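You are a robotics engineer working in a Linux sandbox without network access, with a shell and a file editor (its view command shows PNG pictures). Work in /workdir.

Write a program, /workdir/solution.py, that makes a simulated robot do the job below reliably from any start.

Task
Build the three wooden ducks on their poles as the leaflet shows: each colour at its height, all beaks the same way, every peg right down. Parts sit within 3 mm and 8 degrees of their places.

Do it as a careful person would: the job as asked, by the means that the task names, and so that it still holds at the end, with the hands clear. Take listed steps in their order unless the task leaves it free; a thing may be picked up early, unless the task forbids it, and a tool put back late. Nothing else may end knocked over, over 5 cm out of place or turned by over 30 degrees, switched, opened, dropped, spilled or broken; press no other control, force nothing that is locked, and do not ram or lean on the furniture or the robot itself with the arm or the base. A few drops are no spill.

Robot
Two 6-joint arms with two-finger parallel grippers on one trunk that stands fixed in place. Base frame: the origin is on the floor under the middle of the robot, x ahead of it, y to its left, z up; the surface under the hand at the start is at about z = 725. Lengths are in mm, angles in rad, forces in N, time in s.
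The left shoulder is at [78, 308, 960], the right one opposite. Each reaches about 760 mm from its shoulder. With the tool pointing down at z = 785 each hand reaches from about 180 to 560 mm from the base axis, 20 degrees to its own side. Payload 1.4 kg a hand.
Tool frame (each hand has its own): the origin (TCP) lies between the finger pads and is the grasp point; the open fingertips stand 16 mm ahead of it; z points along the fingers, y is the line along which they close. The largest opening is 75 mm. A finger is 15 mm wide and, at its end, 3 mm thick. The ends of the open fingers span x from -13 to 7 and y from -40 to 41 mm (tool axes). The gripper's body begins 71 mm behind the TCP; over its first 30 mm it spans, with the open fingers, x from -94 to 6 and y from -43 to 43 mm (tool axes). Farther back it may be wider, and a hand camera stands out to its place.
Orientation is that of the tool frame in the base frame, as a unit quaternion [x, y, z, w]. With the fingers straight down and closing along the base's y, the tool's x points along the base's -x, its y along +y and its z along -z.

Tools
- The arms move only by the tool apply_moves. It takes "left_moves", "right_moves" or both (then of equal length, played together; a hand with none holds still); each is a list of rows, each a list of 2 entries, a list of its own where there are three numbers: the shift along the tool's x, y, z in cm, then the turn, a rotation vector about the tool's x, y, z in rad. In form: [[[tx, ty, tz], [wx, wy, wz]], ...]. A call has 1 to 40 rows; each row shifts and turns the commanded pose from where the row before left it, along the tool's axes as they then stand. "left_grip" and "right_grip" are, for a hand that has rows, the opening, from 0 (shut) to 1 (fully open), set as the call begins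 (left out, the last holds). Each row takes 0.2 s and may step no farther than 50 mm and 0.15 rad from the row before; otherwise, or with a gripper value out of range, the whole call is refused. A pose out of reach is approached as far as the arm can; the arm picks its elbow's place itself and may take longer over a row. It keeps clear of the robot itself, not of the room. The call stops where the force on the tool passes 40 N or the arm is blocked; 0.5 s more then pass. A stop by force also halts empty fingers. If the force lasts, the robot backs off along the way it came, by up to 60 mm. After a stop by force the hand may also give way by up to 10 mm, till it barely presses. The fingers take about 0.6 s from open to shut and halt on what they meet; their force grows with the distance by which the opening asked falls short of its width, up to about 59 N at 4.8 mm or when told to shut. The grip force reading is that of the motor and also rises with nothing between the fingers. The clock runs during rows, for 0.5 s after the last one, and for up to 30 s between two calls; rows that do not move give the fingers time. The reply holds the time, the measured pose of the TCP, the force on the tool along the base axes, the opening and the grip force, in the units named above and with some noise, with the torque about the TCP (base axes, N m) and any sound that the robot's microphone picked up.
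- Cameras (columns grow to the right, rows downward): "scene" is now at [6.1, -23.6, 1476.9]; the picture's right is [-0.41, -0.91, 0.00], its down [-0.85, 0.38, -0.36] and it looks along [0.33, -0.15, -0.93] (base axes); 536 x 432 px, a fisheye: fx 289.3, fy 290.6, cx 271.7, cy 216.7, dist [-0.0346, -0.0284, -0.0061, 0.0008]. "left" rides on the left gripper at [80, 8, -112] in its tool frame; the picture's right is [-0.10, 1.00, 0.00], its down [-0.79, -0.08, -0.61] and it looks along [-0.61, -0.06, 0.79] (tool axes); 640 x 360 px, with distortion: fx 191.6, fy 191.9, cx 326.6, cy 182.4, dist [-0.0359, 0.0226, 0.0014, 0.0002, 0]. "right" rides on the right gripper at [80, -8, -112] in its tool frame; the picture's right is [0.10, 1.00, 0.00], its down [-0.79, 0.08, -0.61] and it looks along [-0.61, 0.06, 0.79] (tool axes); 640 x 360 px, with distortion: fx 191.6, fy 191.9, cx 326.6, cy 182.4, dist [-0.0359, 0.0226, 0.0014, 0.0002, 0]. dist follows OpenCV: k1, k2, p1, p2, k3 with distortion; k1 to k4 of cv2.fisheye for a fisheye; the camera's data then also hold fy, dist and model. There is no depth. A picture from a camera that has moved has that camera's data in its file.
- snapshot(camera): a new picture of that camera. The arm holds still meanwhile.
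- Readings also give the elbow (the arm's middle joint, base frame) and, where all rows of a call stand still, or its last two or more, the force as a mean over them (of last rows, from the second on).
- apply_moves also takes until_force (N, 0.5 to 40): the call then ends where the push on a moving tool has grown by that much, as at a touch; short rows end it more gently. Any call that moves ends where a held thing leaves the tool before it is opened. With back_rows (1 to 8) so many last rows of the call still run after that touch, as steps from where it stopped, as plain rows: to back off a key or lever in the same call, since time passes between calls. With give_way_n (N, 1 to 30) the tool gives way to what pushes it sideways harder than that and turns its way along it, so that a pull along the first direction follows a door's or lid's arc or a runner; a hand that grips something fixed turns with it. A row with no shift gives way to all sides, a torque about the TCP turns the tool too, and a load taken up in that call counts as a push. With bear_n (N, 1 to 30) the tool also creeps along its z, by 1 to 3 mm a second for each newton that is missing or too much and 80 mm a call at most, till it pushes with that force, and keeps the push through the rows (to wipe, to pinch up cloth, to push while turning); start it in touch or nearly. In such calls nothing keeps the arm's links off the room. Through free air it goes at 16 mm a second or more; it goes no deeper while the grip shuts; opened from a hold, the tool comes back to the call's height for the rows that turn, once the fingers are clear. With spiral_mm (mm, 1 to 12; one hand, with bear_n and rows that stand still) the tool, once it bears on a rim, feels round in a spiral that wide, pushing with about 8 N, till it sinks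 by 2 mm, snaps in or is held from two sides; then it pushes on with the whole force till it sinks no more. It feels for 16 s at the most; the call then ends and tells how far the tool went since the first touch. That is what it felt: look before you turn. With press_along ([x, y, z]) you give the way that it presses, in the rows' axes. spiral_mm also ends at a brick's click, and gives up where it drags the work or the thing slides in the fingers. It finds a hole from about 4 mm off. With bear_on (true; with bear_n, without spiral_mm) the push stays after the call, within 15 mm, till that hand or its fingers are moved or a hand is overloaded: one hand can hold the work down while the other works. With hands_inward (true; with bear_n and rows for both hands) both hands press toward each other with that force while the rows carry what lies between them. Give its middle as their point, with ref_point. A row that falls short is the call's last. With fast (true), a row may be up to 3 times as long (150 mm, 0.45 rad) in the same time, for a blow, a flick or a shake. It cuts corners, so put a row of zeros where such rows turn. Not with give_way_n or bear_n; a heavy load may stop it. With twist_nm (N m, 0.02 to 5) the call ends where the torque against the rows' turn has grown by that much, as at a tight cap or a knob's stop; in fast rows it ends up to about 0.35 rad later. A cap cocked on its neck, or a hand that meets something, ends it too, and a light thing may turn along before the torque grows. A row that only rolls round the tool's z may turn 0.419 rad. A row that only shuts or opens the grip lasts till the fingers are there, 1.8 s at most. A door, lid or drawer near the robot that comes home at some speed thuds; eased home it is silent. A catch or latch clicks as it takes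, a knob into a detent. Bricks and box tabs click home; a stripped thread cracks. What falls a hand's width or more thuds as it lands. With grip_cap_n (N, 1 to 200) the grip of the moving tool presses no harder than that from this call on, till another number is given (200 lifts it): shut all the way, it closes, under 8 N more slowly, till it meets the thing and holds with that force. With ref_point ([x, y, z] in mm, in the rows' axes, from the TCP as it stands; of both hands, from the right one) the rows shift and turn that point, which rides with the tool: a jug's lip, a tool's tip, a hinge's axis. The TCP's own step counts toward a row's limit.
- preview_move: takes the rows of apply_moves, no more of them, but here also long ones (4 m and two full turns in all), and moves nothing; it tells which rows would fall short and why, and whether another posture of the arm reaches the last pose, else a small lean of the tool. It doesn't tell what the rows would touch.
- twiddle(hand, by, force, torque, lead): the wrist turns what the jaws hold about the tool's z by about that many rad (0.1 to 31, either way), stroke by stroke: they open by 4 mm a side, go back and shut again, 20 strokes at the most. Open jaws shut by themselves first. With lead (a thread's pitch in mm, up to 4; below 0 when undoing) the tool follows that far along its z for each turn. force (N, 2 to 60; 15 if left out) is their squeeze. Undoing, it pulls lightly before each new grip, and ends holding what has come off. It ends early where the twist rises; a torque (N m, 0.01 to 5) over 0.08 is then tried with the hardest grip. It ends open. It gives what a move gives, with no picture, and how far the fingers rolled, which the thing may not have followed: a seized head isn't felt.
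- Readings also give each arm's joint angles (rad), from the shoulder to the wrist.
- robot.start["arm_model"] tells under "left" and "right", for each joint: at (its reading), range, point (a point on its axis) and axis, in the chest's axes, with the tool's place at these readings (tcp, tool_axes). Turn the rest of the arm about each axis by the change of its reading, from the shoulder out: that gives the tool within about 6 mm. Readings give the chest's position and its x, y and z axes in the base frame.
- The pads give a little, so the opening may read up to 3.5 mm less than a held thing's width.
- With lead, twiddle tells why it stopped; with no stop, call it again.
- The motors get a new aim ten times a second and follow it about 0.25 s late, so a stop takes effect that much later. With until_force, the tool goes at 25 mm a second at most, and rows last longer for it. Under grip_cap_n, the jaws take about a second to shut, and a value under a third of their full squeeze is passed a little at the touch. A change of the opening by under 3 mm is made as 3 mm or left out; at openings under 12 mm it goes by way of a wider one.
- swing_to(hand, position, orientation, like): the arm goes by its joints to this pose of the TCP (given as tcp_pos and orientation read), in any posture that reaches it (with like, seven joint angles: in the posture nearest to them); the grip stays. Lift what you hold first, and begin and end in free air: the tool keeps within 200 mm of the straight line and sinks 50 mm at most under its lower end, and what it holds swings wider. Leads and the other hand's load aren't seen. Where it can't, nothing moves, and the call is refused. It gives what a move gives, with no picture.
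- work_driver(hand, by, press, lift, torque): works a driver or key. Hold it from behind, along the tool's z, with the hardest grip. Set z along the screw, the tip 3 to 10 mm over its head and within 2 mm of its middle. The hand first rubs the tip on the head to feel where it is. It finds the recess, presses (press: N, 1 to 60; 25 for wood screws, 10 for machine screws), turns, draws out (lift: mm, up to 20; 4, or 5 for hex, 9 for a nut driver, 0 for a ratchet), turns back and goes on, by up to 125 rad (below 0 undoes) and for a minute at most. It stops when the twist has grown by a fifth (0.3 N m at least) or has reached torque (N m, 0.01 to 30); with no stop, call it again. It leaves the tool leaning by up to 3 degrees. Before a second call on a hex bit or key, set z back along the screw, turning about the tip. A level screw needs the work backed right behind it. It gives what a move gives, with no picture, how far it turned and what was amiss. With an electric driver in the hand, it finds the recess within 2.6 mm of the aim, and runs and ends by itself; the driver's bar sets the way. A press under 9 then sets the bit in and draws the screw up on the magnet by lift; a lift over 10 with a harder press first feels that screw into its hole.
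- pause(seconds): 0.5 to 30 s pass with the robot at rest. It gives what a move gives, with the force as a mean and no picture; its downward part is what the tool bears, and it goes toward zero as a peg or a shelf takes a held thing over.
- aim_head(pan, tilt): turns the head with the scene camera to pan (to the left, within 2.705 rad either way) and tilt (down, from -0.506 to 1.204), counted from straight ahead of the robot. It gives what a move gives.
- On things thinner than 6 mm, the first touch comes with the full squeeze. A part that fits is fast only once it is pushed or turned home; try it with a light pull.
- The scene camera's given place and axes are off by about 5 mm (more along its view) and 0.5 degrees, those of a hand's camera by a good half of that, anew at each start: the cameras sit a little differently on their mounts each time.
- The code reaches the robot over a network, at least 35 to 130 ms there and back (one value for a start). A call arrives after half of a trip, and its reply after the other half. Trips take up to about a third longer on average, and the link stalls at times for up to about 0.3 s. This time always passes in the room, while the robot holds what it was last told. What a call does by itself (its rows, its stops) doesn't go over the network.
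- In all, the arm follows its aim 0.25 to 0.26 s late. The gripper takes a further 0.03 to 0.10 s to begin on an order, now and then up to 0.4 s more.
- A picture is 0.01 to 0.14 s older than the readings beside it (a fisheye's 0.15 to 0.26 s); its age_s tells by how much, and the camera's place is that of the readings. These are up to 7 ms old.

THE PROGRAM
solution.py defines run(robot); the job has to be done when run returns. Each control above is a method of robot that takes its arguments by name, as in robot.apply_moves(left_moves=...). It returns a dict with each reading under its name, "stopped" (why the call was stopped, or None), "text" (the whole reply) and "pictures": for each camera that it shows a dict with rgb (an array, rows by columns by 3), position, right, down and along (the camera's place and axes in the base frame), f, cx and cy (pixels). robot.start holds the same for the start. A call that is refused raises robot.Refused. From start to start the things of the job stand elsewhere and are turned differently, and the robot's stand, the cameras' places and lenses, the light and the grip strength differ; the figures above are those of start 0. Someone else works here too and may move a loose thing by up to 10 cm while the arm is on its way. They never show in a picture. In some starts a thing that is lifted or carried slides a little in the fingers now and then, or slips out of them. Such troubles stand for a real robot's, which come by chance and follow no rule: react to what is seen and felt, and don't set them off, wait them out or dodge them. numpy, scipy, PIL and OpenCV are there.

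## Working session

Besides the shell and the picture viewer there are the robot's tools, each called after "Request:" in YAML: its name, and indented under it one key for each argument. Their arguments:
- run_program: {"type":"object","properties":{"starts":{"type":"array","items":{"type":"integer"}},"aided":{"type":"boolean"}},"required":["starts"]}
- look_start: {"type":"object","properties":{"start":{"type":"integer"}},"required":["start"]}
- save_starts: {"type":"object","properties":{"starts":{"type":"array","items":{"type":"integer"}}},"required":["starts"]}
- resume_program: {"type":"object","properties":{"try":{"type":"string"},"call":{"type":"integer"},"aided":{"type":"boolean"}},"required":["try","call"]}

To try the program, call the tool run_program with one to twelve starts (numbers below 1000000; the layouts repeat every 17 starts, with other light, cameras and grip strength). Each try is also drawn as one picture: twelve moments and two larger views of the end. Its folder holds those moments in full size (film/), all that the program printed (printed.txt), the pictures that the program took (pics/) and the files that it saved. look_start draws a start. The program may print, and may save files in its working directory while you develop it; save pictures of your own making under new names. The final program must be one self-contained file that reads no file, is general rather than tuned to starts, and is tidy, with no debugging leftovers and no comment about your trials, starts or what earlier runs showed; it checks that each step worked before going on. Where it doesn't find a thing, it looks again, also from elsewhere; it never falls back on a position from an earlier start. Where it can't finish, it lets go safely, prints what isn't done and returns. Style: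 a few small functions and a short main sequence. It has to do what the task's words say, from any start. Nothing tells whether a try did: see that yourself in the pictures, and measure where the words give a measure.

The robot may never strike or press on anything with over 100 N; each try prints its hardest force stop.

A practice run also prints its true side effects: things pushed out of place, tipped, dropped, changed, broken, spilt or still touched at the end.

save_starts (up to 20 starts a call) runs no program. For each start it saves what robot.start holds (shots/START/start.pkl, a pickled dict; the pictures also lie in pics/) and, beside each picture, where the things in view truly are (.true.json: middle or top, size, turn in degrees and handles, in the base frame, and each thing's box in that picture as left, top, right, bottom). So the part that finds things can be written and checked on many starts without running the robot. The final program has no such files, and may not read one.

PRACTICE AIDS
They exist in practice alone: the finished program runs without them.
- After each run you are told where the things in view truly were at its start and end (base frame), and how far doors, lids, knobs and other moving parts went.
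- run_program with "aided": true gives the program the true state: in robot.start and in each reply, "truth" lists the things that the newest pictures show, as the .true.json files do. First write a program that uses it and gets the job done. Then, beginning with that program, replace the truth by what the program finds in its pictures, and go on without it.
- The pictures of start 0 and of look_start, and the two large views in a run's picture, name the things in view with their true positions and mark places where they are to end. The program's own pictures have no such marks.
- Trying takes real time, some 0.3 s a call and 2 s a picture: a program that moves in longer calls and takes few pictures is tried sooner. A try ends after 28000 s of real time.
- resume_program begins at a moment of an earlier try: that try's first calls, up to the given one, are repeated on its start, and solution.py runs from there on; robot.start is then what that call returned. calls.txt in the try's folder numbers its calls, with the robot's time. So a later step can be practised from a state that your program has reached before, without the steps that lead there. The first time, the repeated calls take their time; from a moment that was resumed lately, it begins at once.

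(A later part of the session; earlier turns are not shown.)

```bash
cd /workdir && cat src/a_geom.py src/b_shapes.py src/c_view.py
```

```text
import contextlib
import copy
import functools
import itertools

import cv2
import numpy as np
from scipy.linalg import block_diag
from scipy.spatial import ConvexHull
from scipy.spatial.distance import cdist
from scipy.spatial.transform import Rotation

# ---------------------------------------------------------------- rigid motions (mm, rad)

X, Y, Z = np.eye(3)


def unit(v):
    return v / (np.linalg.norm(v, axis=-1, keepdims=True) + 1e-12)


def shift(x, y=None, z=None):
    """The pose that shifts by a vector (or by many vectors)."""
    p = np.asarray(x if y is None else (x, y, z), float)
    pose = np.tile(np.eye(4), p.shape[:-1] + (1, 1))
    pose[..., :3, 3] = p
    return pose


def turn(axis, angle=1.0):
    """The pose that turns about an axis by an angle (or by many angles)."""
    vector = np.asarray(angle, float)[..., None] * np.asarray(axis, float)
    pose = np.tile(np.eye(4), vector.shape[:-1] + (1, 1))
    pose[..., :3, :3] = Rotation.from_rotvec(vector.reshape(-1, 3)).as_matrix().reshape(vector.shape + (3,))
    return pose


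def inverse(pose):
    return np.linalg.inv(pose)


def apply(pose, points):
    return np.asarray(points, float) @ np.swapaxes(pose[..., :3, :3], -1, -2) + (
        pose[:3, 3] if pose.ndim == 2 else pose[..., None, :3, 3])


def step_pose(step):
    """The pose of a small step: three shifts, then a rotation vector."""
    return shift(step[:3]) @ turn(step[3:])


def step_between(a, b):
    d = inverse(a) @ b
    return np.r_[d[:3, 3], Rotation.from_matrix(d[:3, :3]).as_rotvec()]


def adjoint(pose):
    """Carries a small step from a pose's own axes to those of its parent."""
    r = pose[:3, :3]
    return np.block([[r, np.cross(pose[:3, 3], r.T).T], [np.zeros((3, 3)), r]])


def heading(pose):
    return np.arctan2(pose[1, 0], pose[0, 0])


# ---------------------------------------------------------------- the arms' kinematics

JOINT_LOW = np.array([-2.583, -1.536, 0.035, -1.536, 0.035, -2.059])
JOINT_HIGH = np.array([3.019, 2.059, 3.054, 1.536, 3.107, 2.059])
POINT_DOWN = np.diag([-1.0, 1, -1, 1])
WRIST_IN_TOOL = np.array([-44, 0, -166.3])
HAND_ENDS = np.array([(0, 0, 0), (83, 0, -116), (-80, 0, -76)])


def shoulder(side):
    return np.array([60.0, 300 * side, 960])


def link_frames(side, q):
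    """The frames of the six joints and of the tool; side is 1 for the left arm, -1 for the right."""
    q = np.moveaxis(np.asarray(q, float), -1, 0)
    links = [shift(shoulder(side)) @ turn(Z, -side * q[0]),
             shift(20, 0, 0) @ turn(Y, q[1]),
             shift(0, 0, 264) @ turn(Y, q[2] - np.pi / 2),
             shift(245, 0, 60) @ turn(Y, q[3] - np.pi / 2),
             shift(0, 0, -74) @ turn(X, side * (q[4] - np.pi / 2)),
             turn(Z, side * q[5]),
             POINT_DOWN @ shift(-WRIST_IN_TOOL)]
    return list(itertools.accumulate(links, np.matmul))


def tool_pose(side, q):
    return link_frames(side, q)[-1]


def joint_jacobian(side, q):
    """The tool's step, in the base's axes and about its origin, for a turn of each joint."""
    frames = link_frames(side, q)
    axes = [f[:3, :3] @ a for f, a in zip(frames, (-side * Z, Y, Y, Y, side * X, side * Z))]
    return np.array([np.r_[np.cross(f[:3, 3], a), a] for f, a in zip(frames, axes)]).T


def solve_joints(side, pose):
    """Joint angles for tool poses, and the room left to the nearest limit or to the arm itself (below 0: out of reach)."""
    wrist = pose[..., :3, :3] @ WRIST_IN_TOOL + pose[..., :3, 3] - shoulder(side)
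    bearing = np.arctan2(wrist[..., 1], wrist[..., 0])
    a = turn(Z, -bearing) @ pose @ POINT_DOWN
    pitch = np.arctan2(a[..., 0, 2], a[..., 2, 2])
    out = np.hypot(wrist[..., 0], wrist[..., 1]) - 20 + 74 * np.sin(pitch)
    up = wrist[..., 2] + 74 * np.cos(pitch)
    upper, fore, span = 264, np.hypot(245, 60), np.hypot(out, up)
    bend = np.arccos(np.clip((span ** 2 - upper ** 2 - fore ** 2) / (2 * upper * fore), -1, 1))
    lift = np.arctan2(out, up) - np.arctan2(fore * np.sin(bend), upper + fore * np.cos(bend))
    elbow = bend + np.arctan2(60, 245)
    q = np.stack([-side * bearing, lift, elbow, (pitch - lift - elbow + 2 * np.pi) % (2 * np.pi) - np.pi,
                  np.pi / 2 - side * np.arcsin(np.clip(a[..., 1, 2], -1, 1)),
                  side * np.arctan2(a[..., 1, 0], a[..., 1, 1])], -1)
    along = np.stack([np.sin(lift) * np.cos(bearing), np.sin(lift) * np.sin(bearing), np.cos(lift)], -1)[..., None, :]
    hand = apply(pose, HAND_ENDS) - shoulder(side)
    folded = np.linalg.norm(hand - along * np.clip((hand * along).sum(-1, keepdims=True), 0, upper), axis=-1).min(-1)
    return q, np.min([(q - JOINT_LOW).min(-1), (JOINT_HIGH - q).min(-1), (upper + fore - span) / 100, (folded - 100) / 100], 0)


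def leaning(yaw, lean):
    """The tool pointing down, leant forward and then turned about the vertical."""
    return turn(Z, yaw) @ turn(Y, -np.asarray(lean)) @ POINT_DOWN

# ---------------------------------------------------------------- shapes

class Shape:
    """A solid made of convex pieces, with points along every edge that a picture can show."""

    def __init__(self, pieces, marks=(), spacing=1.5, rounding=0.0):
        self.pieces, self.rounding = [np.asarray(p, float) for p in pieces], rounding
        hulls = [ConvexHull(p) for p in self.pieces]
        self.planes = [np.unique(h.equations.round(6), axis=0) for h in hulls]
        edges = [(*h.points[np.intersect1d(h.simplices[i], h.simplices[j])], h.equations[i, :3], h.equations[j, :3])
                 for h in hulls for i, near in enumerate(h.neighbors) for j in near[near > i]
                 if h.equations[i, :3] @ h.equations[j, :3] < 0.9999]
        edges += [(a, b, normal, normal) for loop, normal in marks for a, b in zip(loop, np.roll(loop, -1, 0))]
        rows = []
        for a, b, n1, n2 in edges:
            count = max(1, round(np.linalg.norm(b - a) / spacing))
            rows += [(a + (b - a) * (k + 0.5) / count, (b - a) / count, n1, n2) for k in range(count)]
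        point, along, n1, n2 = np.moveaxis(np.array(rows), 1, 0)
        bend = (n1 * n2).sum(1)
        beyond = [point + 0.05 * a - 0.02 * unit(b - bend[:, None] * a) for a, b in ((n1, n2), (n2, n1))]
        real = (self.distance(beyond[0]) > 0) & (self.distance(beyond[1]) > 0)
        self.point, self.along, self.n1, self.n2 = point[real], along[real], n1[real], n2[real]
        self.sharp = ((bend < 0.6) | (bend > 0.99999))[real]
        self.corners = np.vstack(self.pieces)
        self.low, self.high = self.corners.min(0), self.corners.max(0)
        self.centre = (self.low + self.high) / 2
        self.radius = np.linalg.norm(self.corners - self.centre, axis=1).max()

    def distance(self, points):
        """A lower bound of the points' distance from the solid; below 0 inside it."""
        return np.min([(points @ p[:, :3].T + p[:, 3]).max(-1) for p in self.planes], 0)

    def hides(self, points, eye, grow=-0.05):
        """Which points the solid hides from an eye."""
        hidden = np.zeros(len(points), bool)
        sight = eye - points
        t = np.clip(((self.centre - points) * sight).sum(1) / (sight * sight).sum(1), 0, 1)
        near = np.linalg.norm(points + sight * t[:, None] - self.centre, axis=1) < self.radius + 2 * abs(grow)
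        for planes in self.planes if near.any() else ():
            a = points[near] @ planes[:, :3].T + planes[:, 3] - grow
            b = planes[:, :3] @ eye + planes[:, 3] - grow
            t = a / np.where(a == b, 1e-9, a - b)
            enters = np.where(a > 0, np.where(b > 0, 2, t), 0).max(1)
            leaves = np.where(b > 0, np.where(a > 0, -1, t), 1).min(1)
            hidden[near] |= enters < leaves
        return hidden

    def edges_seen(self, eye):
        """The edge points that an eye sees: their numbers, their places and which lie on the outline."""
        front1, front2 = (((eye - self.point) * n).sum(1) > 0 for n in (self.n1, self.n2))
        index = np.flatnonzero((front1 != front2) | (front1 & self.sharp))
        index = index[~self.hides(self.point[index], eye)]
        rim, n1, n2, point = (front1 != front2)[index], self.n1[index], self.n2[index], self.point[index]
        grazing = np.cross(self.along[index], eye - point)
        bulge = unit(np.where(rim[:, None], grazing * (grazing * (n1 + n2)).sum(1, keepdims=True), n1 + n2))
        return index, point + self.rounding * (bulge - (n1 + n2) / np.maximum(1 + (n1 * n2).sum(1), 0.7)[:, None]), rim


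def box(xs, ys, zs):
    return np.array(list(itertools.product(xs, ys, zs)), float)


def slab(profile, width):
    return np.array([(x, y, z) for x, z in profile for y in (-width / 2, width / 2)], float)


def square(x, y, z, width):
    return np.array([(-1, -1, 0), (1, -1, 0), (1, 1, 0), (-1, 1, 0)]) * width / 2 + (x, y, z)


def rod_shape(diameter, length, peg):
    """A round rod with a square peg at either end; its frame lies in the lower shoulder."""
    top = length - 2 * peg
    shaft = [(diameter / 2 * np.cos(a), diameter / 2 * np.sin(a), z) for a in np.arange(24) * np.pi / 12 for z in (0, top)]
    pegs = [np.vstack([square(0, 0, root - way, PEG_WIDTH), square(0, 0, root + way * (peg - CHAMFER), PEG_WIDTH),
                       square(0, 0, root + way * peg, PEG_WIDTH - 2 * CHAMFER)]) for root, way in ((0, -1), (top, 1))]
    return Shape([shaft] + pegs)


def finger_shape(side):
    """A finger whose pad lies in the plane y = 0."""
    shape = Shape([[(x, side * y, z) for z, xs, ys in pair for x in xs for y in ys]
                   for pair in zip(FINGER_SECTIONS, FINGER_SECTIONS[1:])])
    shape.sharp[:] = False
    return shape


# ---------------------------------------------------------------- the kit and the gripper

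TABLE_Z, FELT_Z = 725.0, 734.0
POLE_PEG, NECK_PEG, PEG_WIDTH, CHAMFER, HOLE_WIDTH = 12.0, 10.0, 8.0, 1.0, 8.6
STAND_HEIGHT, RACK_HEIGHT = 30.0, 14.0
STAND_HOLES, RACK_HOLES = (-97.2, 0.0, 97.2), (-60.0, 0.0, 60.0)
RACKS_ON_BOARD = (-100, -280, 0), (-25, -280, 0)
NECK_HOLE = (20.0, 0.0, 23.3)

FELT = Shape([box((-141, 141), (-406, 406), (-0.03, 0))], spacing=5)
BOARD = Shape([box((-145, 145), (-410, 410), (TABLE_Z - FELT_Z, 0))], spacing=50)
BEHIND = Shape([box((195, 500), (-700, 700), (-10, 400))], spacing=500)
ROOM = Shape([box((-300, 178), (-400, 400), (0, 883)), box((-300, 80), (-387, 387), (0, 971))]
             + [box((-300, 1000), (700 * side, 900 * side), (0, 1500)) for side in (1, -1)], spacing=2000)
CLUTTER = Shape([box((-200, 200), (-550, 550), (-10, 75)), box((-150, 25), (-395, -165), (0, 185))], spacing=500)
STAND = Shape([box((-45, 45), (-145, 145), (0, STAND_HEIGHT))],
              [(square(0, y, STAND_HEIGHT, HOLE_WIDTH), Z) for y in STAND_HOLES], spacing=3)
RACK = Shape([box((-18, 18), (-85, 85), (0, RACK_HEIGHT))], spacing=3)
BODY = Shape([slab([(-20.9, 0), (28.8, 0), (36.5, 6.7), (37.8, 12.5), (36.7, 17.8), (31.15, 23.3), (-13.7, 23.3),
                    (-36.7, 9.95)], 21.8),
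              slab([(-20.9, 0), (-13.7, 23.3), (-30.6, 24.4), (-36.7, 9.95)], 21.8),
              slab([(-36.7, 9.95), (-30.6, 24.4), (-49.6, 31.9)], 21.8)],
             [(square(*NECK_HOLE, HOLE_WIDTH), Z), (square(0, 0, 0, HOLE_WIDTH), -Z)], rounding=0.45)
HEAD = Shape([slab([(-11.95, 0), (11.6, 0), (13.7, 9.9), (6.4, 19.56), (-7.2, 19.56), (-14, 11.75)], 17.8),
              slab([(11, 1.9), (30.2, 3.7), (29.45, 6.5), (11, 11)], 9.7)],
             [(square(0, 0, 0, HOLE_WIDTH), -Z)], rounding=0.4)

FINGERTIP = 15.1
FINGER_SECTIONS = [(FINGERTIP, (-5.3, 6.5), (0, 2.8)), (-11.5, (-28, 6.4), (0.6, 7.7)), (-42, (-49.5, 6.4), (1, 20.4)),
                   (-53, (-63, 7), (1.5, 23.8))]
FINGERS = {side: finger_shape(side) for side in (-1, 1)}
PALM = Shape([box((-94, 8), (-62, 62), (-70, -52)), box((-94, 8), (-43, 43), (-170, -70))], spacing=50)

# ---------------------------------------------------------------- pictures

def ramp(value, low, high):
    return np.clip((value - low) / (high - low), 0, 1)


class View:
    """A picture with its lens; pose is where the camera is believed to stand, and hands what of the robot it shows."""

    def __init__(self, picture, camera=None, hands=()):
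        self.camera, self.hands = camera, list(hands)
        self.image = cv2.GaussianBlur(np.asarray(picture["rgb"], np.float32), (0, 0), 0.6)
        self.pose = shift(picture["position"])
        self.pose[:3, :3] = Rotation.from_matrix(np.array([picture[k] for k in ("right", "down", "along")]).T).as_matrix()
        self.focal, self.middle = np.array([picture["f"], picture["fy"]]), np.array([picture["cx"], picture["cy"]])
        self.dist, self.fisheye = np.array(picture["dist"], float), picture["model"] == "fisheye"
        red, green, blue = np.moveaxis(cv2.GaussianBlur(self.image, (0, 0), 0.6), -1, 0)
        self.green = np.clip(np.minimum(green - red, 1.5 * (green - blue)) / (green + red + 15), -0.12, 0.06)

    def edge_maps(self):
        """For each of eight directions, how much more edge runs that way near a pixel than all round it."""
        down, right = np.gradient(self.image, axis=(0, 1))
        normals = [(-np.sin(a), np.cos(a)) for a in np.arange(8) * np.pi / 8]
        slopes = np.array([np.linalg.norm(right * np.float32(x) + down * np.float32(y), axis=2) for x, y in normals])
        steepest, maps = slopes.max(0), []
        for slope, (x, y) in zip(slopes, normals):
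            beside = [cv2.warpAffine(slope, np.array([[1, 0, k * x], [0, 1, k * y]]), slope.shape[::-1]) for k in (-1, 1)]
            ridge = np.sqrt(ramp(slope, 1.5, 14)) * (slope >= np.maximum(*beside)) * (slope > 0.94 * steepest)
            near = cv2.GaussianBlur(cv2.dilate(ridge.astype(np.float32), np.ones((3, 3))), (0, 0), 0.7)
            maps.append(near - 0.7 * cv2.blur(near, (21, 21)))
        return np.array(maps, np.float32)

    def project(self, points, pose=np.eye(4)):
        """The pixels of points that are given in a pose's frame; those behind the camera fall outside."""
        p, k = apply(inverse(self.pose) @ pose, points), self.dist
        x, y = (p[..., i] / np.maximum(p[..., 2], 1e-3) for i in (0, 1))
        r2 = x * x + y * y + 1e-12
        if self.fisheye:
            t = np.arctan(np.sqrt(r2))
            gain = t * (1 + t ** 2 * (k[0] + t ** 2 * (k[1] + t ** 2 * (k[2] + t ** 2 * k[3])))) / np.sqrt(r2)
            return np.stack([x * gain, y * gain], -1) * self.focal + self.middle
        r2 = np.minimum(r2, 20)
        gain = 1 + r2 * (k[0] + r2 * (k[1] + r2 * k[4])) + 2 * k[2] * y + 2 * k[3] * x
        return np.stack([x * gain + k[3] * r2, y * gain + k[2] * r2], -1) * self.focal + self.middle

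    def shows(self, pixels, border=3):
        return ((pixels > border) & (pixels < np.array(self.image.shape[1::-1]) - 1 - border)).all(-1)

    @staticmethod
    def sample(image, pixels):
        flat = np.clip(pixels, -10, 1000).astype(np.float32).reshape(-1, 2)
        grid = np.pad(flat, ((0, 1024 - len(flat) % 1024), (0, 0))).reshape(-1, 1024, 2)
        values = cv2.remap(image, grid, None, cv2.INTER_LINEAR, borderMode=cv2.BORDER_REPLICATE)
        return values.reshape(grid.size // 2, -1)[:len(flat)].reshape(pixels.shape[:-1] + image.shape[2:])

    def clear(self, points, blockers):
        """Which points of the room lie in the picture and behind none of the (shape, pose, margin) blockers."""
        clear = self.shows(self.project(points))
        for shape, pose, margin in blockers:
            if clear.any():
                into = inverse(pose)
                clear[clear] = ~shape.hides(apply(into, points[clear]), apply(into, self.pose[:3, 3]), margin)
        return clear

    def find_edges(self, pixels, normals, reach):
        """How far along each normal the likeliest edge lies, and how distinct it is (0 to 1)."""
        steps = np.arange(-np.ceil(2 * reach.max()) - 2, np.ceil(2 * reach.max()) + 2.1) / 2
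        line = pixels[:, None] + steps[:, None] * normals[:, None]
        beside = 0.8 * normals[:, None, ::-1] * (-1, 1)
        profile = sum(self.sample(self.image, line + k * beside) for k in (-1, 0, 1)) / 3
        slope, steps = np.linalg.norm(profile[:, 2:] - profile[:, :-2], axis=2), steps[2:-2]
        before, here, after = slope[:, :-2], slope[:, 1:-1], slope[:, 2:]
        near = (abs(steps) <= reach[:, None] + 0.25) * np.exp(-(steps / reach[:, None]) ** 2)
        merit = ((here >= after) & (here > before)) * np.sqrt(here) * near
        best = np.arange(len(pixels)), merit.argmax(1)
        a, b, c = before[best], here[best], after[best]
        offset = steps[best[1]] + np.clip((a - c) / np.minimum(a - 2 * b + c, -1e-6), -1, 1) / 4
        return offset, (merit[best] > 0) * ramp(b, 2.5, 12.5)

    def find_felt_edges(self, pixels, normals, reach, inward):
        """The same for edges that have the felt on one side; inward is 1 where it lies against the normal."""
        steps = np.arange(-np.ceil(reach.max()) - 3, np.ceil(reach.max()) + 3.1)
        green = self.sample(self.green, pixels[:, None] + inward * steps[:, None] * normals[:, None])
        fall = ramp(np.minimum(green[:, :-6], green[:, 1:-5]), -0.015, 0.015) * (green[:, 2:-4] - green[:, 4:-2])
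        best = (fall * np.exp(-0.5 * (steps[3:-3] / reach[:, None]) ** 2)).argmax(1)
        return inward * steps[3:-3][best], ramp(fall[np.arange(len(best)), best], 0.02, 0.06)


class Outline:
    """The edges of a shape that a view should show, matched with those that it does show."""

    def __init__(self, view, shape, pose, blockers, pegs_only=False):
        self.view, self.shape, self.eye = view, shape, apply(inverse(pose), view.pose[:3, 3])
        index, point, rim = shape.edges_seen(self.eye)
        clear = view.clear(apply(pose, shape.point[index]), blockers)
        if pegs_only:
            clear &= abs(point[:, 2] - shape.centre[2]) > np.ptp(shape.pieces[0][:, 2]) / 2 + 0.3
        self.index, self.point, self.rim = index[clear], point[clear], rim[clear]

    def match(self, pose, doubt, by_felt=False):
        """Seeks each edge as far off as the doubt (the covariance of the pose's step) lets it lie."""
        shape, index = self.shape, self.index
        along = shape.along[index]
        probes = [0 * X, X, Y, Z, along, shape.n1[index] + shape.n2[index]]
        pixels, *moves = self.view.project(np.array([self.point + 0.01 * p for p in probes]), pose)
        *by_axis, tangent, outward = [(m - pixels) * 100 for m in moves]
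        normals = unit(tangent[:, ::-1] * (-1, 1))
        normals *= np.where((normals * outward).sum(1) < 0, -1, 1)[:, None]
        self.normals, pull = normals, np.array([(m * normals).sum(1) for m in by_axis]).T
        self.rows = np.c_[pull, np.cross(self.point, pull)]
        self.reach = np.clip(1.3 + 2.5 * np.sqrt(abs((self.rows @ doubt) * self.rows).sum(1)), 0, 30)
        self.length = np.minimum(np.linalg.norm(tangent, axis=1) / 1.5, 1)
        if by_felt:
            self.offset, found = self.view.find_felt_edges(pixels, normals, self.reach + 2, 1 if shape is FELT else -1)
            self.found = found * self.rim
        else:
            self.offset, self.found = self.view.find_edges(pixels, normals, self.reach)

    def shown(self):
        """The weight of each edge point, the outline's the most, and as much of it as the picture shows in its place."""
        weight = self.length * np.where(self.rim, 1, 0.3)
        return weight, weight * self.found * ramp(abs(self.offset), 1.1, 0.6)

    def score(self):
        """The share of the edges that the picture shows in their places; each direction counts alike."""
        weight, shown = self.shown()
        share = shown.sum() / (weight.sum() + 2)
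        have, whole = (np.linalg.det((self.normals.T * w) @ self.normals + 2 * k * np.eye(2)) for w, k in ((shown, share), (weight, 1)))
        return np.sqrt(abs(have) / whole)

    def equations(self, step, depth_bias):
        """Six equations of unit noise for the pose's step, with outliers and the picture's biases left out."""
        noise = 0.35 + 0.25 * (self.reach - 1.3)
        miss = self.offset - self.rows @ step
        weight = self.found * self.length / (1 + (miss / (1.2 * noise)) ** 2) ** 2 / noise ** 2
        table = np.c_[self.rows, self.offset, self.rows, self.rim, self.rows[:, :3] @ (self.eye - self.shape.centre)]
        normal = table.T @ (table * weight[:, None])
        bias = np.r_[[0.12] * 3, [0.12 / self.shape.radius + 0.0005] * 3, 0.25, depth_bias + 1e-4]
        normal = normal[:7, :7] - normal[:7, 7:] @ np.linalg.solve(normal[7:, 7:] + np.diag(bias ** -2), normal[7:, :7])
        root = np.linalg.cholesky(normal[:6, :6] + 1e-5 * np.eye(6))
        return root.T, np.linalg.solve(root, normal[:6, 6])
```

```bash
cd /workdir && cat src/d_map.py src/e_arm.py src/f_room.py
```

```text
# ---------------------------------------------------------------- what is known about the room

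class Thing:
    """A rigid thing whose pose is given in the frame of its parent: the room, an arm or another thing.

    blur: how far beyond its shape it may hide other things; misses: how often in a row it was not seen in its place."""

    def __init__(self, name, shape, pose=None, parent=None, blur=-0.05):
        self.name, self.shape, self.pose, self.parent, self.blur = name, shape, pose, parent, blur
        self.slot, self.misses = None, 0

    def correct(self, step):
        self.pose = self.pose @ step_pose(step)

    def locate(self, size):
        """Its pose in the room, and how that follows from the filter's state."""
        pose, follows = self.parent.locate(size) if self.parent else (np.eye(4), np.zeros((6, size)))
        pose = pose @ self.pose
        if self.slot:
            follows[:, self.slot] += adjoint(pose)
        return pose, follows

    def depth_bias(self, camera):
        """The share by which its size in a picture may mislead about its distance."""
        return 0.0

    def where(self):
        return self.parent.where() @ self.pose if self.parent else self.pose

    def middle(self):
        return apply(self.where(), self.shape.centre)


class Belief:
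    """A Kalman filter over the poses of the things and the errors of the arms and their cameras."""

    def __init__(self):
        self.cov, self.members = np.zeros((0, 0)), []

    def reset(self, member, spread, frame=np.eye(4)):
        """Enters a member, or forgets what ties it to the others."""
        if member.slot is None:
            member.slot = slice(len(self.cov), len(self.cov) + len(spread))
            self.cov = block_diag(self.cov, np.eye(len(spread)))
            self.members.append(member)
        self.cov[member.slot], self.cov[:, member.slot] = 0, 0
        self.loosen(member, spread, frame)

    def loosen(self, member, spread, frame=np.eye(4)):
        """Adds doubt; that of a thing may be given in another frame, by its pose in the thing's own."""
        root = np.diag(spread) if len(spread) > 6 else adjoint(frame) * spread
        self.cov[member.slot, member.slot] += root @ root.T

    def fade(self, index, keep, spread):
        """Lets passing errors lose their memory."""
        self.cov[index] *= keep
        self.cov[:, index] *= keep
        self.cov[index, index] += (1 - keep ** 2) * spread ** 2

    def correct(self, change):
        for member in self.members:
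            if member.pose is not None:
                member.correct(change[member.slot])

    def seen_from(self, camera, thing):
        """A thing's pose, and how its step as seen from a camera follows from the state."""
        pose, follows = thing.locate(len(self.cov))
        return pose, adjoint(inverse(pose)) @ (follows - camera.locate(len(self.cov))[1])

    def hang(self, thing, parent):
        """Gives a thing another parent, keeping what is known."""
        pose, link = self.seen_from(parent, thing)
        thing.pose, thing.parent = inverse(parent.where()) @ pose, parent
        self.cov[thing.slot] = link @ self.cov
        self.cov[:, thing.slot] = self.cov @ link.T

    def spin(self, thing, twin):
        """Gives a rod's frame a turn that leaves its shaft in its place."""
        thing.pose, link = thing.pose @ twin, adjoint(inverse(twin))
        self.cov[thing.slot] = link @ self.cov[thing.slot]
        self.cov[:, thing.slot] = self.cov[:, thing.slot] @ link.T

    def copy(self):
        """The state as it is now, for restore."""
        return self.cov.copy(), [dict(vars(member)) for member in self.members]

    def restore(self, state):
        self.cov = state[0].copy()
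        for member, values in zip(self.members, state[1]):
            vars(member).update(values)

    def absorb(self, views, things, solids, by_felt=False):
        """Fits the state to the edges in pictures, which the solids may hide; gives the things' outlines."""
        total, outlines, refused = np.zeros(len(self.cov)), {}, set()
        for stage, share in enumerate((1, 0.4, 0.15, 0.05, 0.01, 0, 0, 0)):
            for view in views:
                view.pose = view.camera.where()
            if stage in (0, 2, 5):
                blockers = {t: (t.shape, t.where(), t.blur) for t in solids}
                outlines = {(v, t): Outline(v, t.shape, t.where(), v.hands + [blockers[s] for s in solids if s is not t])
                            for v in views for t in things}
            links = {(v, t): self.seen_from(v.camera, t) for (v, t), o in outlines.items() if len(o.index) > 8}
            for key, (pose, link) in links.items():
                outlines[key].match(pose, share * link @ self.cov @ link.T, by_felt)
                if stage >= 5 and not by_felt and outlines[key].score() < 0.4:
                    refused.add(key)
            used = [(outlines[v, t], link, t.depth_bias(v.camera)) for (v, t), (_, link) in links.items() if (v, t) not in refused]
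            change = np.zeros(len(total))
            for _ in range(3):
                parts = [(*outline.equations(link @ change, bias), link) for outline, link, bias in used]
                rows = np.vstack([a @ link for a, _, link in parts] + [0 * total])
                gain = np.linalg.solve(rows @ self.cov @ rows.T + np.eye(len(rows)), rows @ self.cov).T
                change = gain @ (np.concatenate([b for _, b, _ in parts] + [[0]]) + rows @ total) - total
            self.correct(change)
            total += change
        for view in views:
            view.pose = view.camera.where()
        self.cov -= (0.97 if by_felt else 1) * gain @ rows @ self.cov
        self.cov = (self.cov + self.cov.T) / 2
        return {thing: [outlines[v, t] for v, t in links if t is thing] for thing in things}


def agreement(outlines):
    """How well pictures show a thing's edges in their places (0 to 1); nan where they show too little of it."""
    weights = [np.sqrt(o.length.sum()) * (o.length.sum() > 15) for o in outlines]
    return np.average([o.score() for o in outlines], weights=weights) if any(weights) else np.nan

# ---------------------------------------------------------------- the arms

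JOINT_PLAY = np.array([2.5, 2, 2, 3, 3, 3]) / 1000
JOINT_DRAG = np.array([4.5, 12.5, 8, 5, 9, 8]) / 1000
JOINT_STIFFNESS = np.array([80, 80, 80, 10, 10, 10]) * 1000


class Mishap(Exception):
    """A step did not go as it should."""


class NoWay(Mishap):
    """No way was found, and nothing has moved."""


class Arm:
    """An arm with its gripper and camera. errors: joint zeros, passing joint errors and the shoulder's step."""

    def __init__(self, robot, belief, name, side):
        self.robot, self.belief, self.name, self.side = robot, belief, name, side
        self.errors, self.slot, self.joints = np.zeros(18), None, None
        self.sag, self.sway, self.hold = np.zeros(6), None, 0
        self.fingers = [Thing("finger", FINGERS[s], parent=self, blur=1) for s in (-1, 1)]
        self.palm = Thing("palm", PALM, np.eye(4), self, blur=1)
        belief.reset(self, np.r_[[0.04] * 6, JOINT_PLAY, [8] * 3, [0.015] * 3])
        self.read(robot.start)
        self.aim = self.joints
        self.parking = solve_joints(side, shift(220, 480 * side, 1000) @ leaning(0.5 * side, 0))[0]
        self.camera = Thing("camera", None, inverse(self.pose) @ View(robot.start["pictures"][name]).pose, self)
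        belief.reset(self.camera, [2.2, 2.2, 4, 0.005, 0.005, 0.005])

    def read(self, reply):
        self.pose = shift(reply[self.name + "_tcp_pos"])
        self.pose[:3, :3] = Rotation.from_quat(reply[self.name + "_orientation"]).as_matrix()
        self.width, self.posture = reply[self.name + "_width"], list(reply[self.name + "_joint angles"])
        for finger, side in zip(self.fingers, (-1, 1)):
            finger.pose = shift(0, side * self.width / 2, 0)
        before, self.joints = self.joints, solve_joints(self.side, self.pose)[0]
        if before is not None:
            keep = 0.97 * np.exp(-2 * np.linalg.norm(self.joints - before))
            self.errors[6:12] *= keep
            for j in range(6):
                self.belief.fade(self.slot.start + 6 + j, keep, JOINT_PLAY[j])

    def correct(self, change):
        self.errors = self.errors + change

    def mounting(self):
        return shift(shoulder(self.side)) @ step_pose(self.errors[12:]) @ shift(-shoulder(self.side))

    def true_joints(self):
        return self.joints + self.errors[:6] + self.errors[6:12]

    def where(self):
        """The tool's true pose."""
        return self.mounting() @ tool_pose(self.side, self.true_joints())

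    def locate(self, size):
        by_joint = adjoint(self.mounting()) @ joint_jacobian(self.side, self.true_joints())
        follows = np.zeros((6, size))
        follows[:, self.slot] = np.c_[by_joint, by_joint, adjoint(shift(shoulder(self.side)))]
        return self.where(), follows

    def joints_for(self, pose):
        """The joint readings at which the tool truly has a pose, and the room left to the nearest limit."""
        q, room = solve_joints(self.side, inverse(self.mounting()) @ pose)
        q = q - self.errors[:6] - self.errors[6:12]
        return q, np.minimum(room, np.minimum(q - JOINT_LOW, JOINT_HIGH - q).min(-1))

    def swing(self, joints):
        """Goes through free air to joint angles and so makes the robot's aim known."""
        pose = tool_pose(self.side, joints)
        self.read(self.robot.swing_to(hand=self.name, position=pose[:3, 3].tolist(), like=self.posture,
                                      orientation=Rotation.from_matrix(pose[:3, :3]).as_quat().tolist()))
        self.aim = joints

    def play(self, path, opening=None, **options):
        """Sends the aim through joint angles, in as many rows as that takes."""
        aims = [self.aim]
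        for joints in path:
            joints = np.clip(joints, JOINT_LOW + 0.005, JOINT_HIGH - 0.005)
            for count in itertools.count(1):
                leg = np.linspace(aims[-1], joints, count + 1)
                poses = tool_pose(self.side, leg)
                steps = np.array([step_between(a, b) for a, b in zip(poses, poses[1:])]).reshape(-1, 2, 3)
                if (np.linalg.norm(steps, axis=2) < (30, 0.13)).all():
                    break
            aims += list(leg[1:])
        poses = tool_pose(self.side, aims)
        rows = [(step_between(a, b).reshape(2, 3) * [[0.1], [1]]).tolist() for a, b in zip(poses, poses[1:])]
        if opening is not None:
            options[self.name + "_grip"] = float(np.clip(opening / 75, 0, 1))
        for first in range(0, len(rows), 40):
            reply = self.robot.apply_moves(**{self.name + "_moves": rows[first:first + 40]}, **options)
            self.read(reply)
            if reply["stopped"] or "out of reach" in reply["text"] or abs(self.joints - aims[first:][:41][-1]).max() > 0.15:
                raise Mishap(f"the {self.name} arm did not get there: {reply['stopped'] or 'it fell short'}")
        self.aim = aims[-1]

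    def glide(self, pose, pace=6.0):
        """Goes straight to a true pose, pace mm a row, to within a few mm."""
        start = self.where()
        step = step_between(start, pose)
        count = int(np.ceil(max(np.linalg.norm(step[:3]), 150 * np.linalg.norm(step[3:]), 1) / pace))
        path = self.joints_for(np.array([start @ step_pose(step * k / count) for k in range(count + 1)]))[0]
        lead = self.sag + JOINT_DRAG * np.clip((path[-1] - path[0]) / 0.004, -1, 1)
        self.play(list(path[1:] + lead) + [path[-1] + lead])

    def run_up(self, pose, back):
        """The change of the joints that shifts the tool from a pose by a vector."""
        return np.subtract(*self.joints_for(np.array([shift(back) @ pose, pose]))[0])

    def stroke(self, pose, run_up, learn=1.0, sway=0.02):
        """Comes to a true pose with a run-up, alike each time, so that friction and weight always hold back
        the same angles; the aim is led by what they held back before."""
        goal = self.joints_for(pose)[0]
        if self.sway is None:
            self.sway = np.where(run_up > 0, 1, -1)
        end = goal + self.sag - self.sway * JOINT_DRAG
        self.play([end + run_up] * 2 + [end + 1.6 * run_up + sway * self.sway] * 2 + [end + run_up] * 2
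                  + [end + run_up * share for share in (0.8, 0.6, 0.4, 0.25, 0.1, 0, 0)])
        self.sag = np.clip(self.sag + learn * (goal - self.joints), -0.04, 0.04)

    def give(self, point):
        """The lead of the soft joints by which a point of the hand presses straight down with 1 N, and how far
        that lead moves the point in free air."""
        jacobian = joint_jacobian(self.side, self.true_joints())
        at_point = jacobian[:3] + np.cross(jacobian[3:].T, point).T
        lead = -at_point[2] / JOINT_STIFFNESS
        return lead, at_point @ lead

    def lean_on(self, lead):
        """Slowly adds a lead to the aim; the joints that needn't turn stay stuck where they are."""
        self.play(self.aim + np.minimum(np.arange(1, 7) / 5, 1)[:, None] * lead)

    def stir(self, pose, lead, radius, turns=1):
        """Aims at a true pose with a lead and circles round it, which frees what friction holds."""
        share = np.linspace(0, 1, 8 * turns + 4)[1:, None]
        angle = (2 * turns + 0.75) * np.pi * share
        circles = radius * ramp(share, -0.1, 0.25) * ramp(share, 1, 0.85) * (np.cos(angle) * X + np.sin(angle) * Y)
        path = self.joints_for(shift(circles) @ pose)[0]
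        drag = JOINT_DRAG * np.clip(np.gradient(path, axis=0) / 0.002, -1, 1) * (share < 1)
        rest = ramp(share, 0.5, 0) * (self.aim - path[-1] - self.sag - lead)
        self.play(path + self.sag + lead + drag + rest)

    def grip(self, opening, **options):
        self.play([self.aim] * 3, opening, **options)

    def photograph(self):
        return View(self.robot.snapshot(camera=self.name)["pictures"][self.name], self.camera)

# ---------------------------------------------------------------- keeping clear

FOREARM_BALLS = np.linspace((0, 0, 0, 44), (245, 0, 60, 53), 6)
WRIST_BALLS = np.array([(0, 0, -74, 40), (62, 0, -74, 40), (50, 0, -35, 38)])


def hand_balls(side, opening):
    """Balls (x, y, z, radius) that cover the gripper and its camera, in the tool's frame."""
    heights, backs, thicknesses = np.array([(-z, xs[0], ys[1]) for z, xs, ys in FINGER_SECTIONS] + [(62, -90, 24)]).T
    balls = []
    for z in (14, 10, 5, -1, -8, -16, -25, -35, -46, -58):
        back, r = np.interp(-z, heights, backs), np.interp(-z, heights, thicknesses) / 2
        for x in np.linspace(back + r, 6.5 - r, 2 + int((6.5 - back) / (2.5 * r + 5))):
            balls += [(x, s * (opening / 2 + r), z, 1.15 * r) for s in (-1, 1)]
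    balls += [(x, y, -76, 17) for x in (-80, -56, -32, -8) for y in (-30, -10, 10, 30)]
    balls += [(-44, 0, z, 35) for z in (-110, -140, -166)]
    return np.array(balls + [(x, 0, -125, 11) for x in (0, 18, 36, 54)] + [(83, 8 * side, -116, 21)])


def shape_balls(shape, pose):
    """Balls that cover a long shape, in the frame that its pose is given in."""
    size = shape.high - shape.low
    reach = np.eye(3)[size.argmax()] * (size.max() - size.min()) / 2
    middles = apply(pose, np.linspace(shape.centre - reach, shape.centre + reach, 2 + int(size.max() / 12)))
    return np.c_[middles, np.full(len(middles), np.median(size) / 2 + 1)]


def robot_balls(arm, joints, carried):
    """The middles (for each posture) and radii of balls that cover an arm with the balls that its tool carries."""
    frames = [arm.mounting() @ f for f in link_frames(arm.side, joints + arm.errors[:6])]
    middles = [apply(frames[k], balls[:, :3]) for k, balls in ((-1, carried), (2, FOREARM_BALLS), (3, WRIST_BALLS))]
    return np.concatenate(middles, -2), np.r_[carried[:, 3], FOREARM_BALLS[:, 3], WRIST_BALLS[:, 3]]


class Obstacles:
    """The table with the board, boxes round the things on them, and the balls that cover the other arm."""

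    def __init__(self, board, things, balls=None):
        self.balls = balls
        self.board, *self.boxes = [(inverse(pose), p.min(0), p.max(0), apply(pose, box(*zip(p.min(0), p.max(0)))))
                                   for pose, shape in [(board, BOARD)] + [(t.where(), t.shape) for t in things]
                                   for p in shape.pieces]

    def gaps(self, middles, radii, enough=30):
        """For each set of balls, its narrowest gap to the ground and that to the things."""
        size, flat = middles.shape[:-1], middles.reshape(-1, 3)
        radii = np.broadcast_to(radii, size).reshape(-1)
        lows, highs = flat - (radii + enough)[:, None], flat + (radii + enough)[:, None]
        ground, things = np.minimum(flat[:, 2] - TABLE_Z - radii, enough), np.full(len(flat), float(enough))
        for gaps, (into, low, high, corners) in [(ground, self.board)] + [(things, b) for b in self.boxes]:
            near = np.flatnonzero(lows[:, 2] < corners[:, 2].max())
            near = near[((lows[near] < corners.max(0)) & (highs[near] > corners.min(0))).all(1)]
            local = apply(into, flat[near])
            outside = np.maximum(np.maximum(low - local, local - high), 0)
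            gaps[near] = np.minimum(gaps[near], np.linalg.norm(outside, axis=1) - radii[near])
        if self.balls is not None:
            others, sizes = self.balls
            near = np.flatnonzero(((lows < others.max(0) + sizes.max()) & (highs > others.min(0) - sizes.max())).all(1))
            things[near] = np.minimum(things[near], (cdist(flat[near], others) - sizes).min(1) - radii[near])
        return ground.reshape(size).min(-1), things.reshape(size).min(-1)
```

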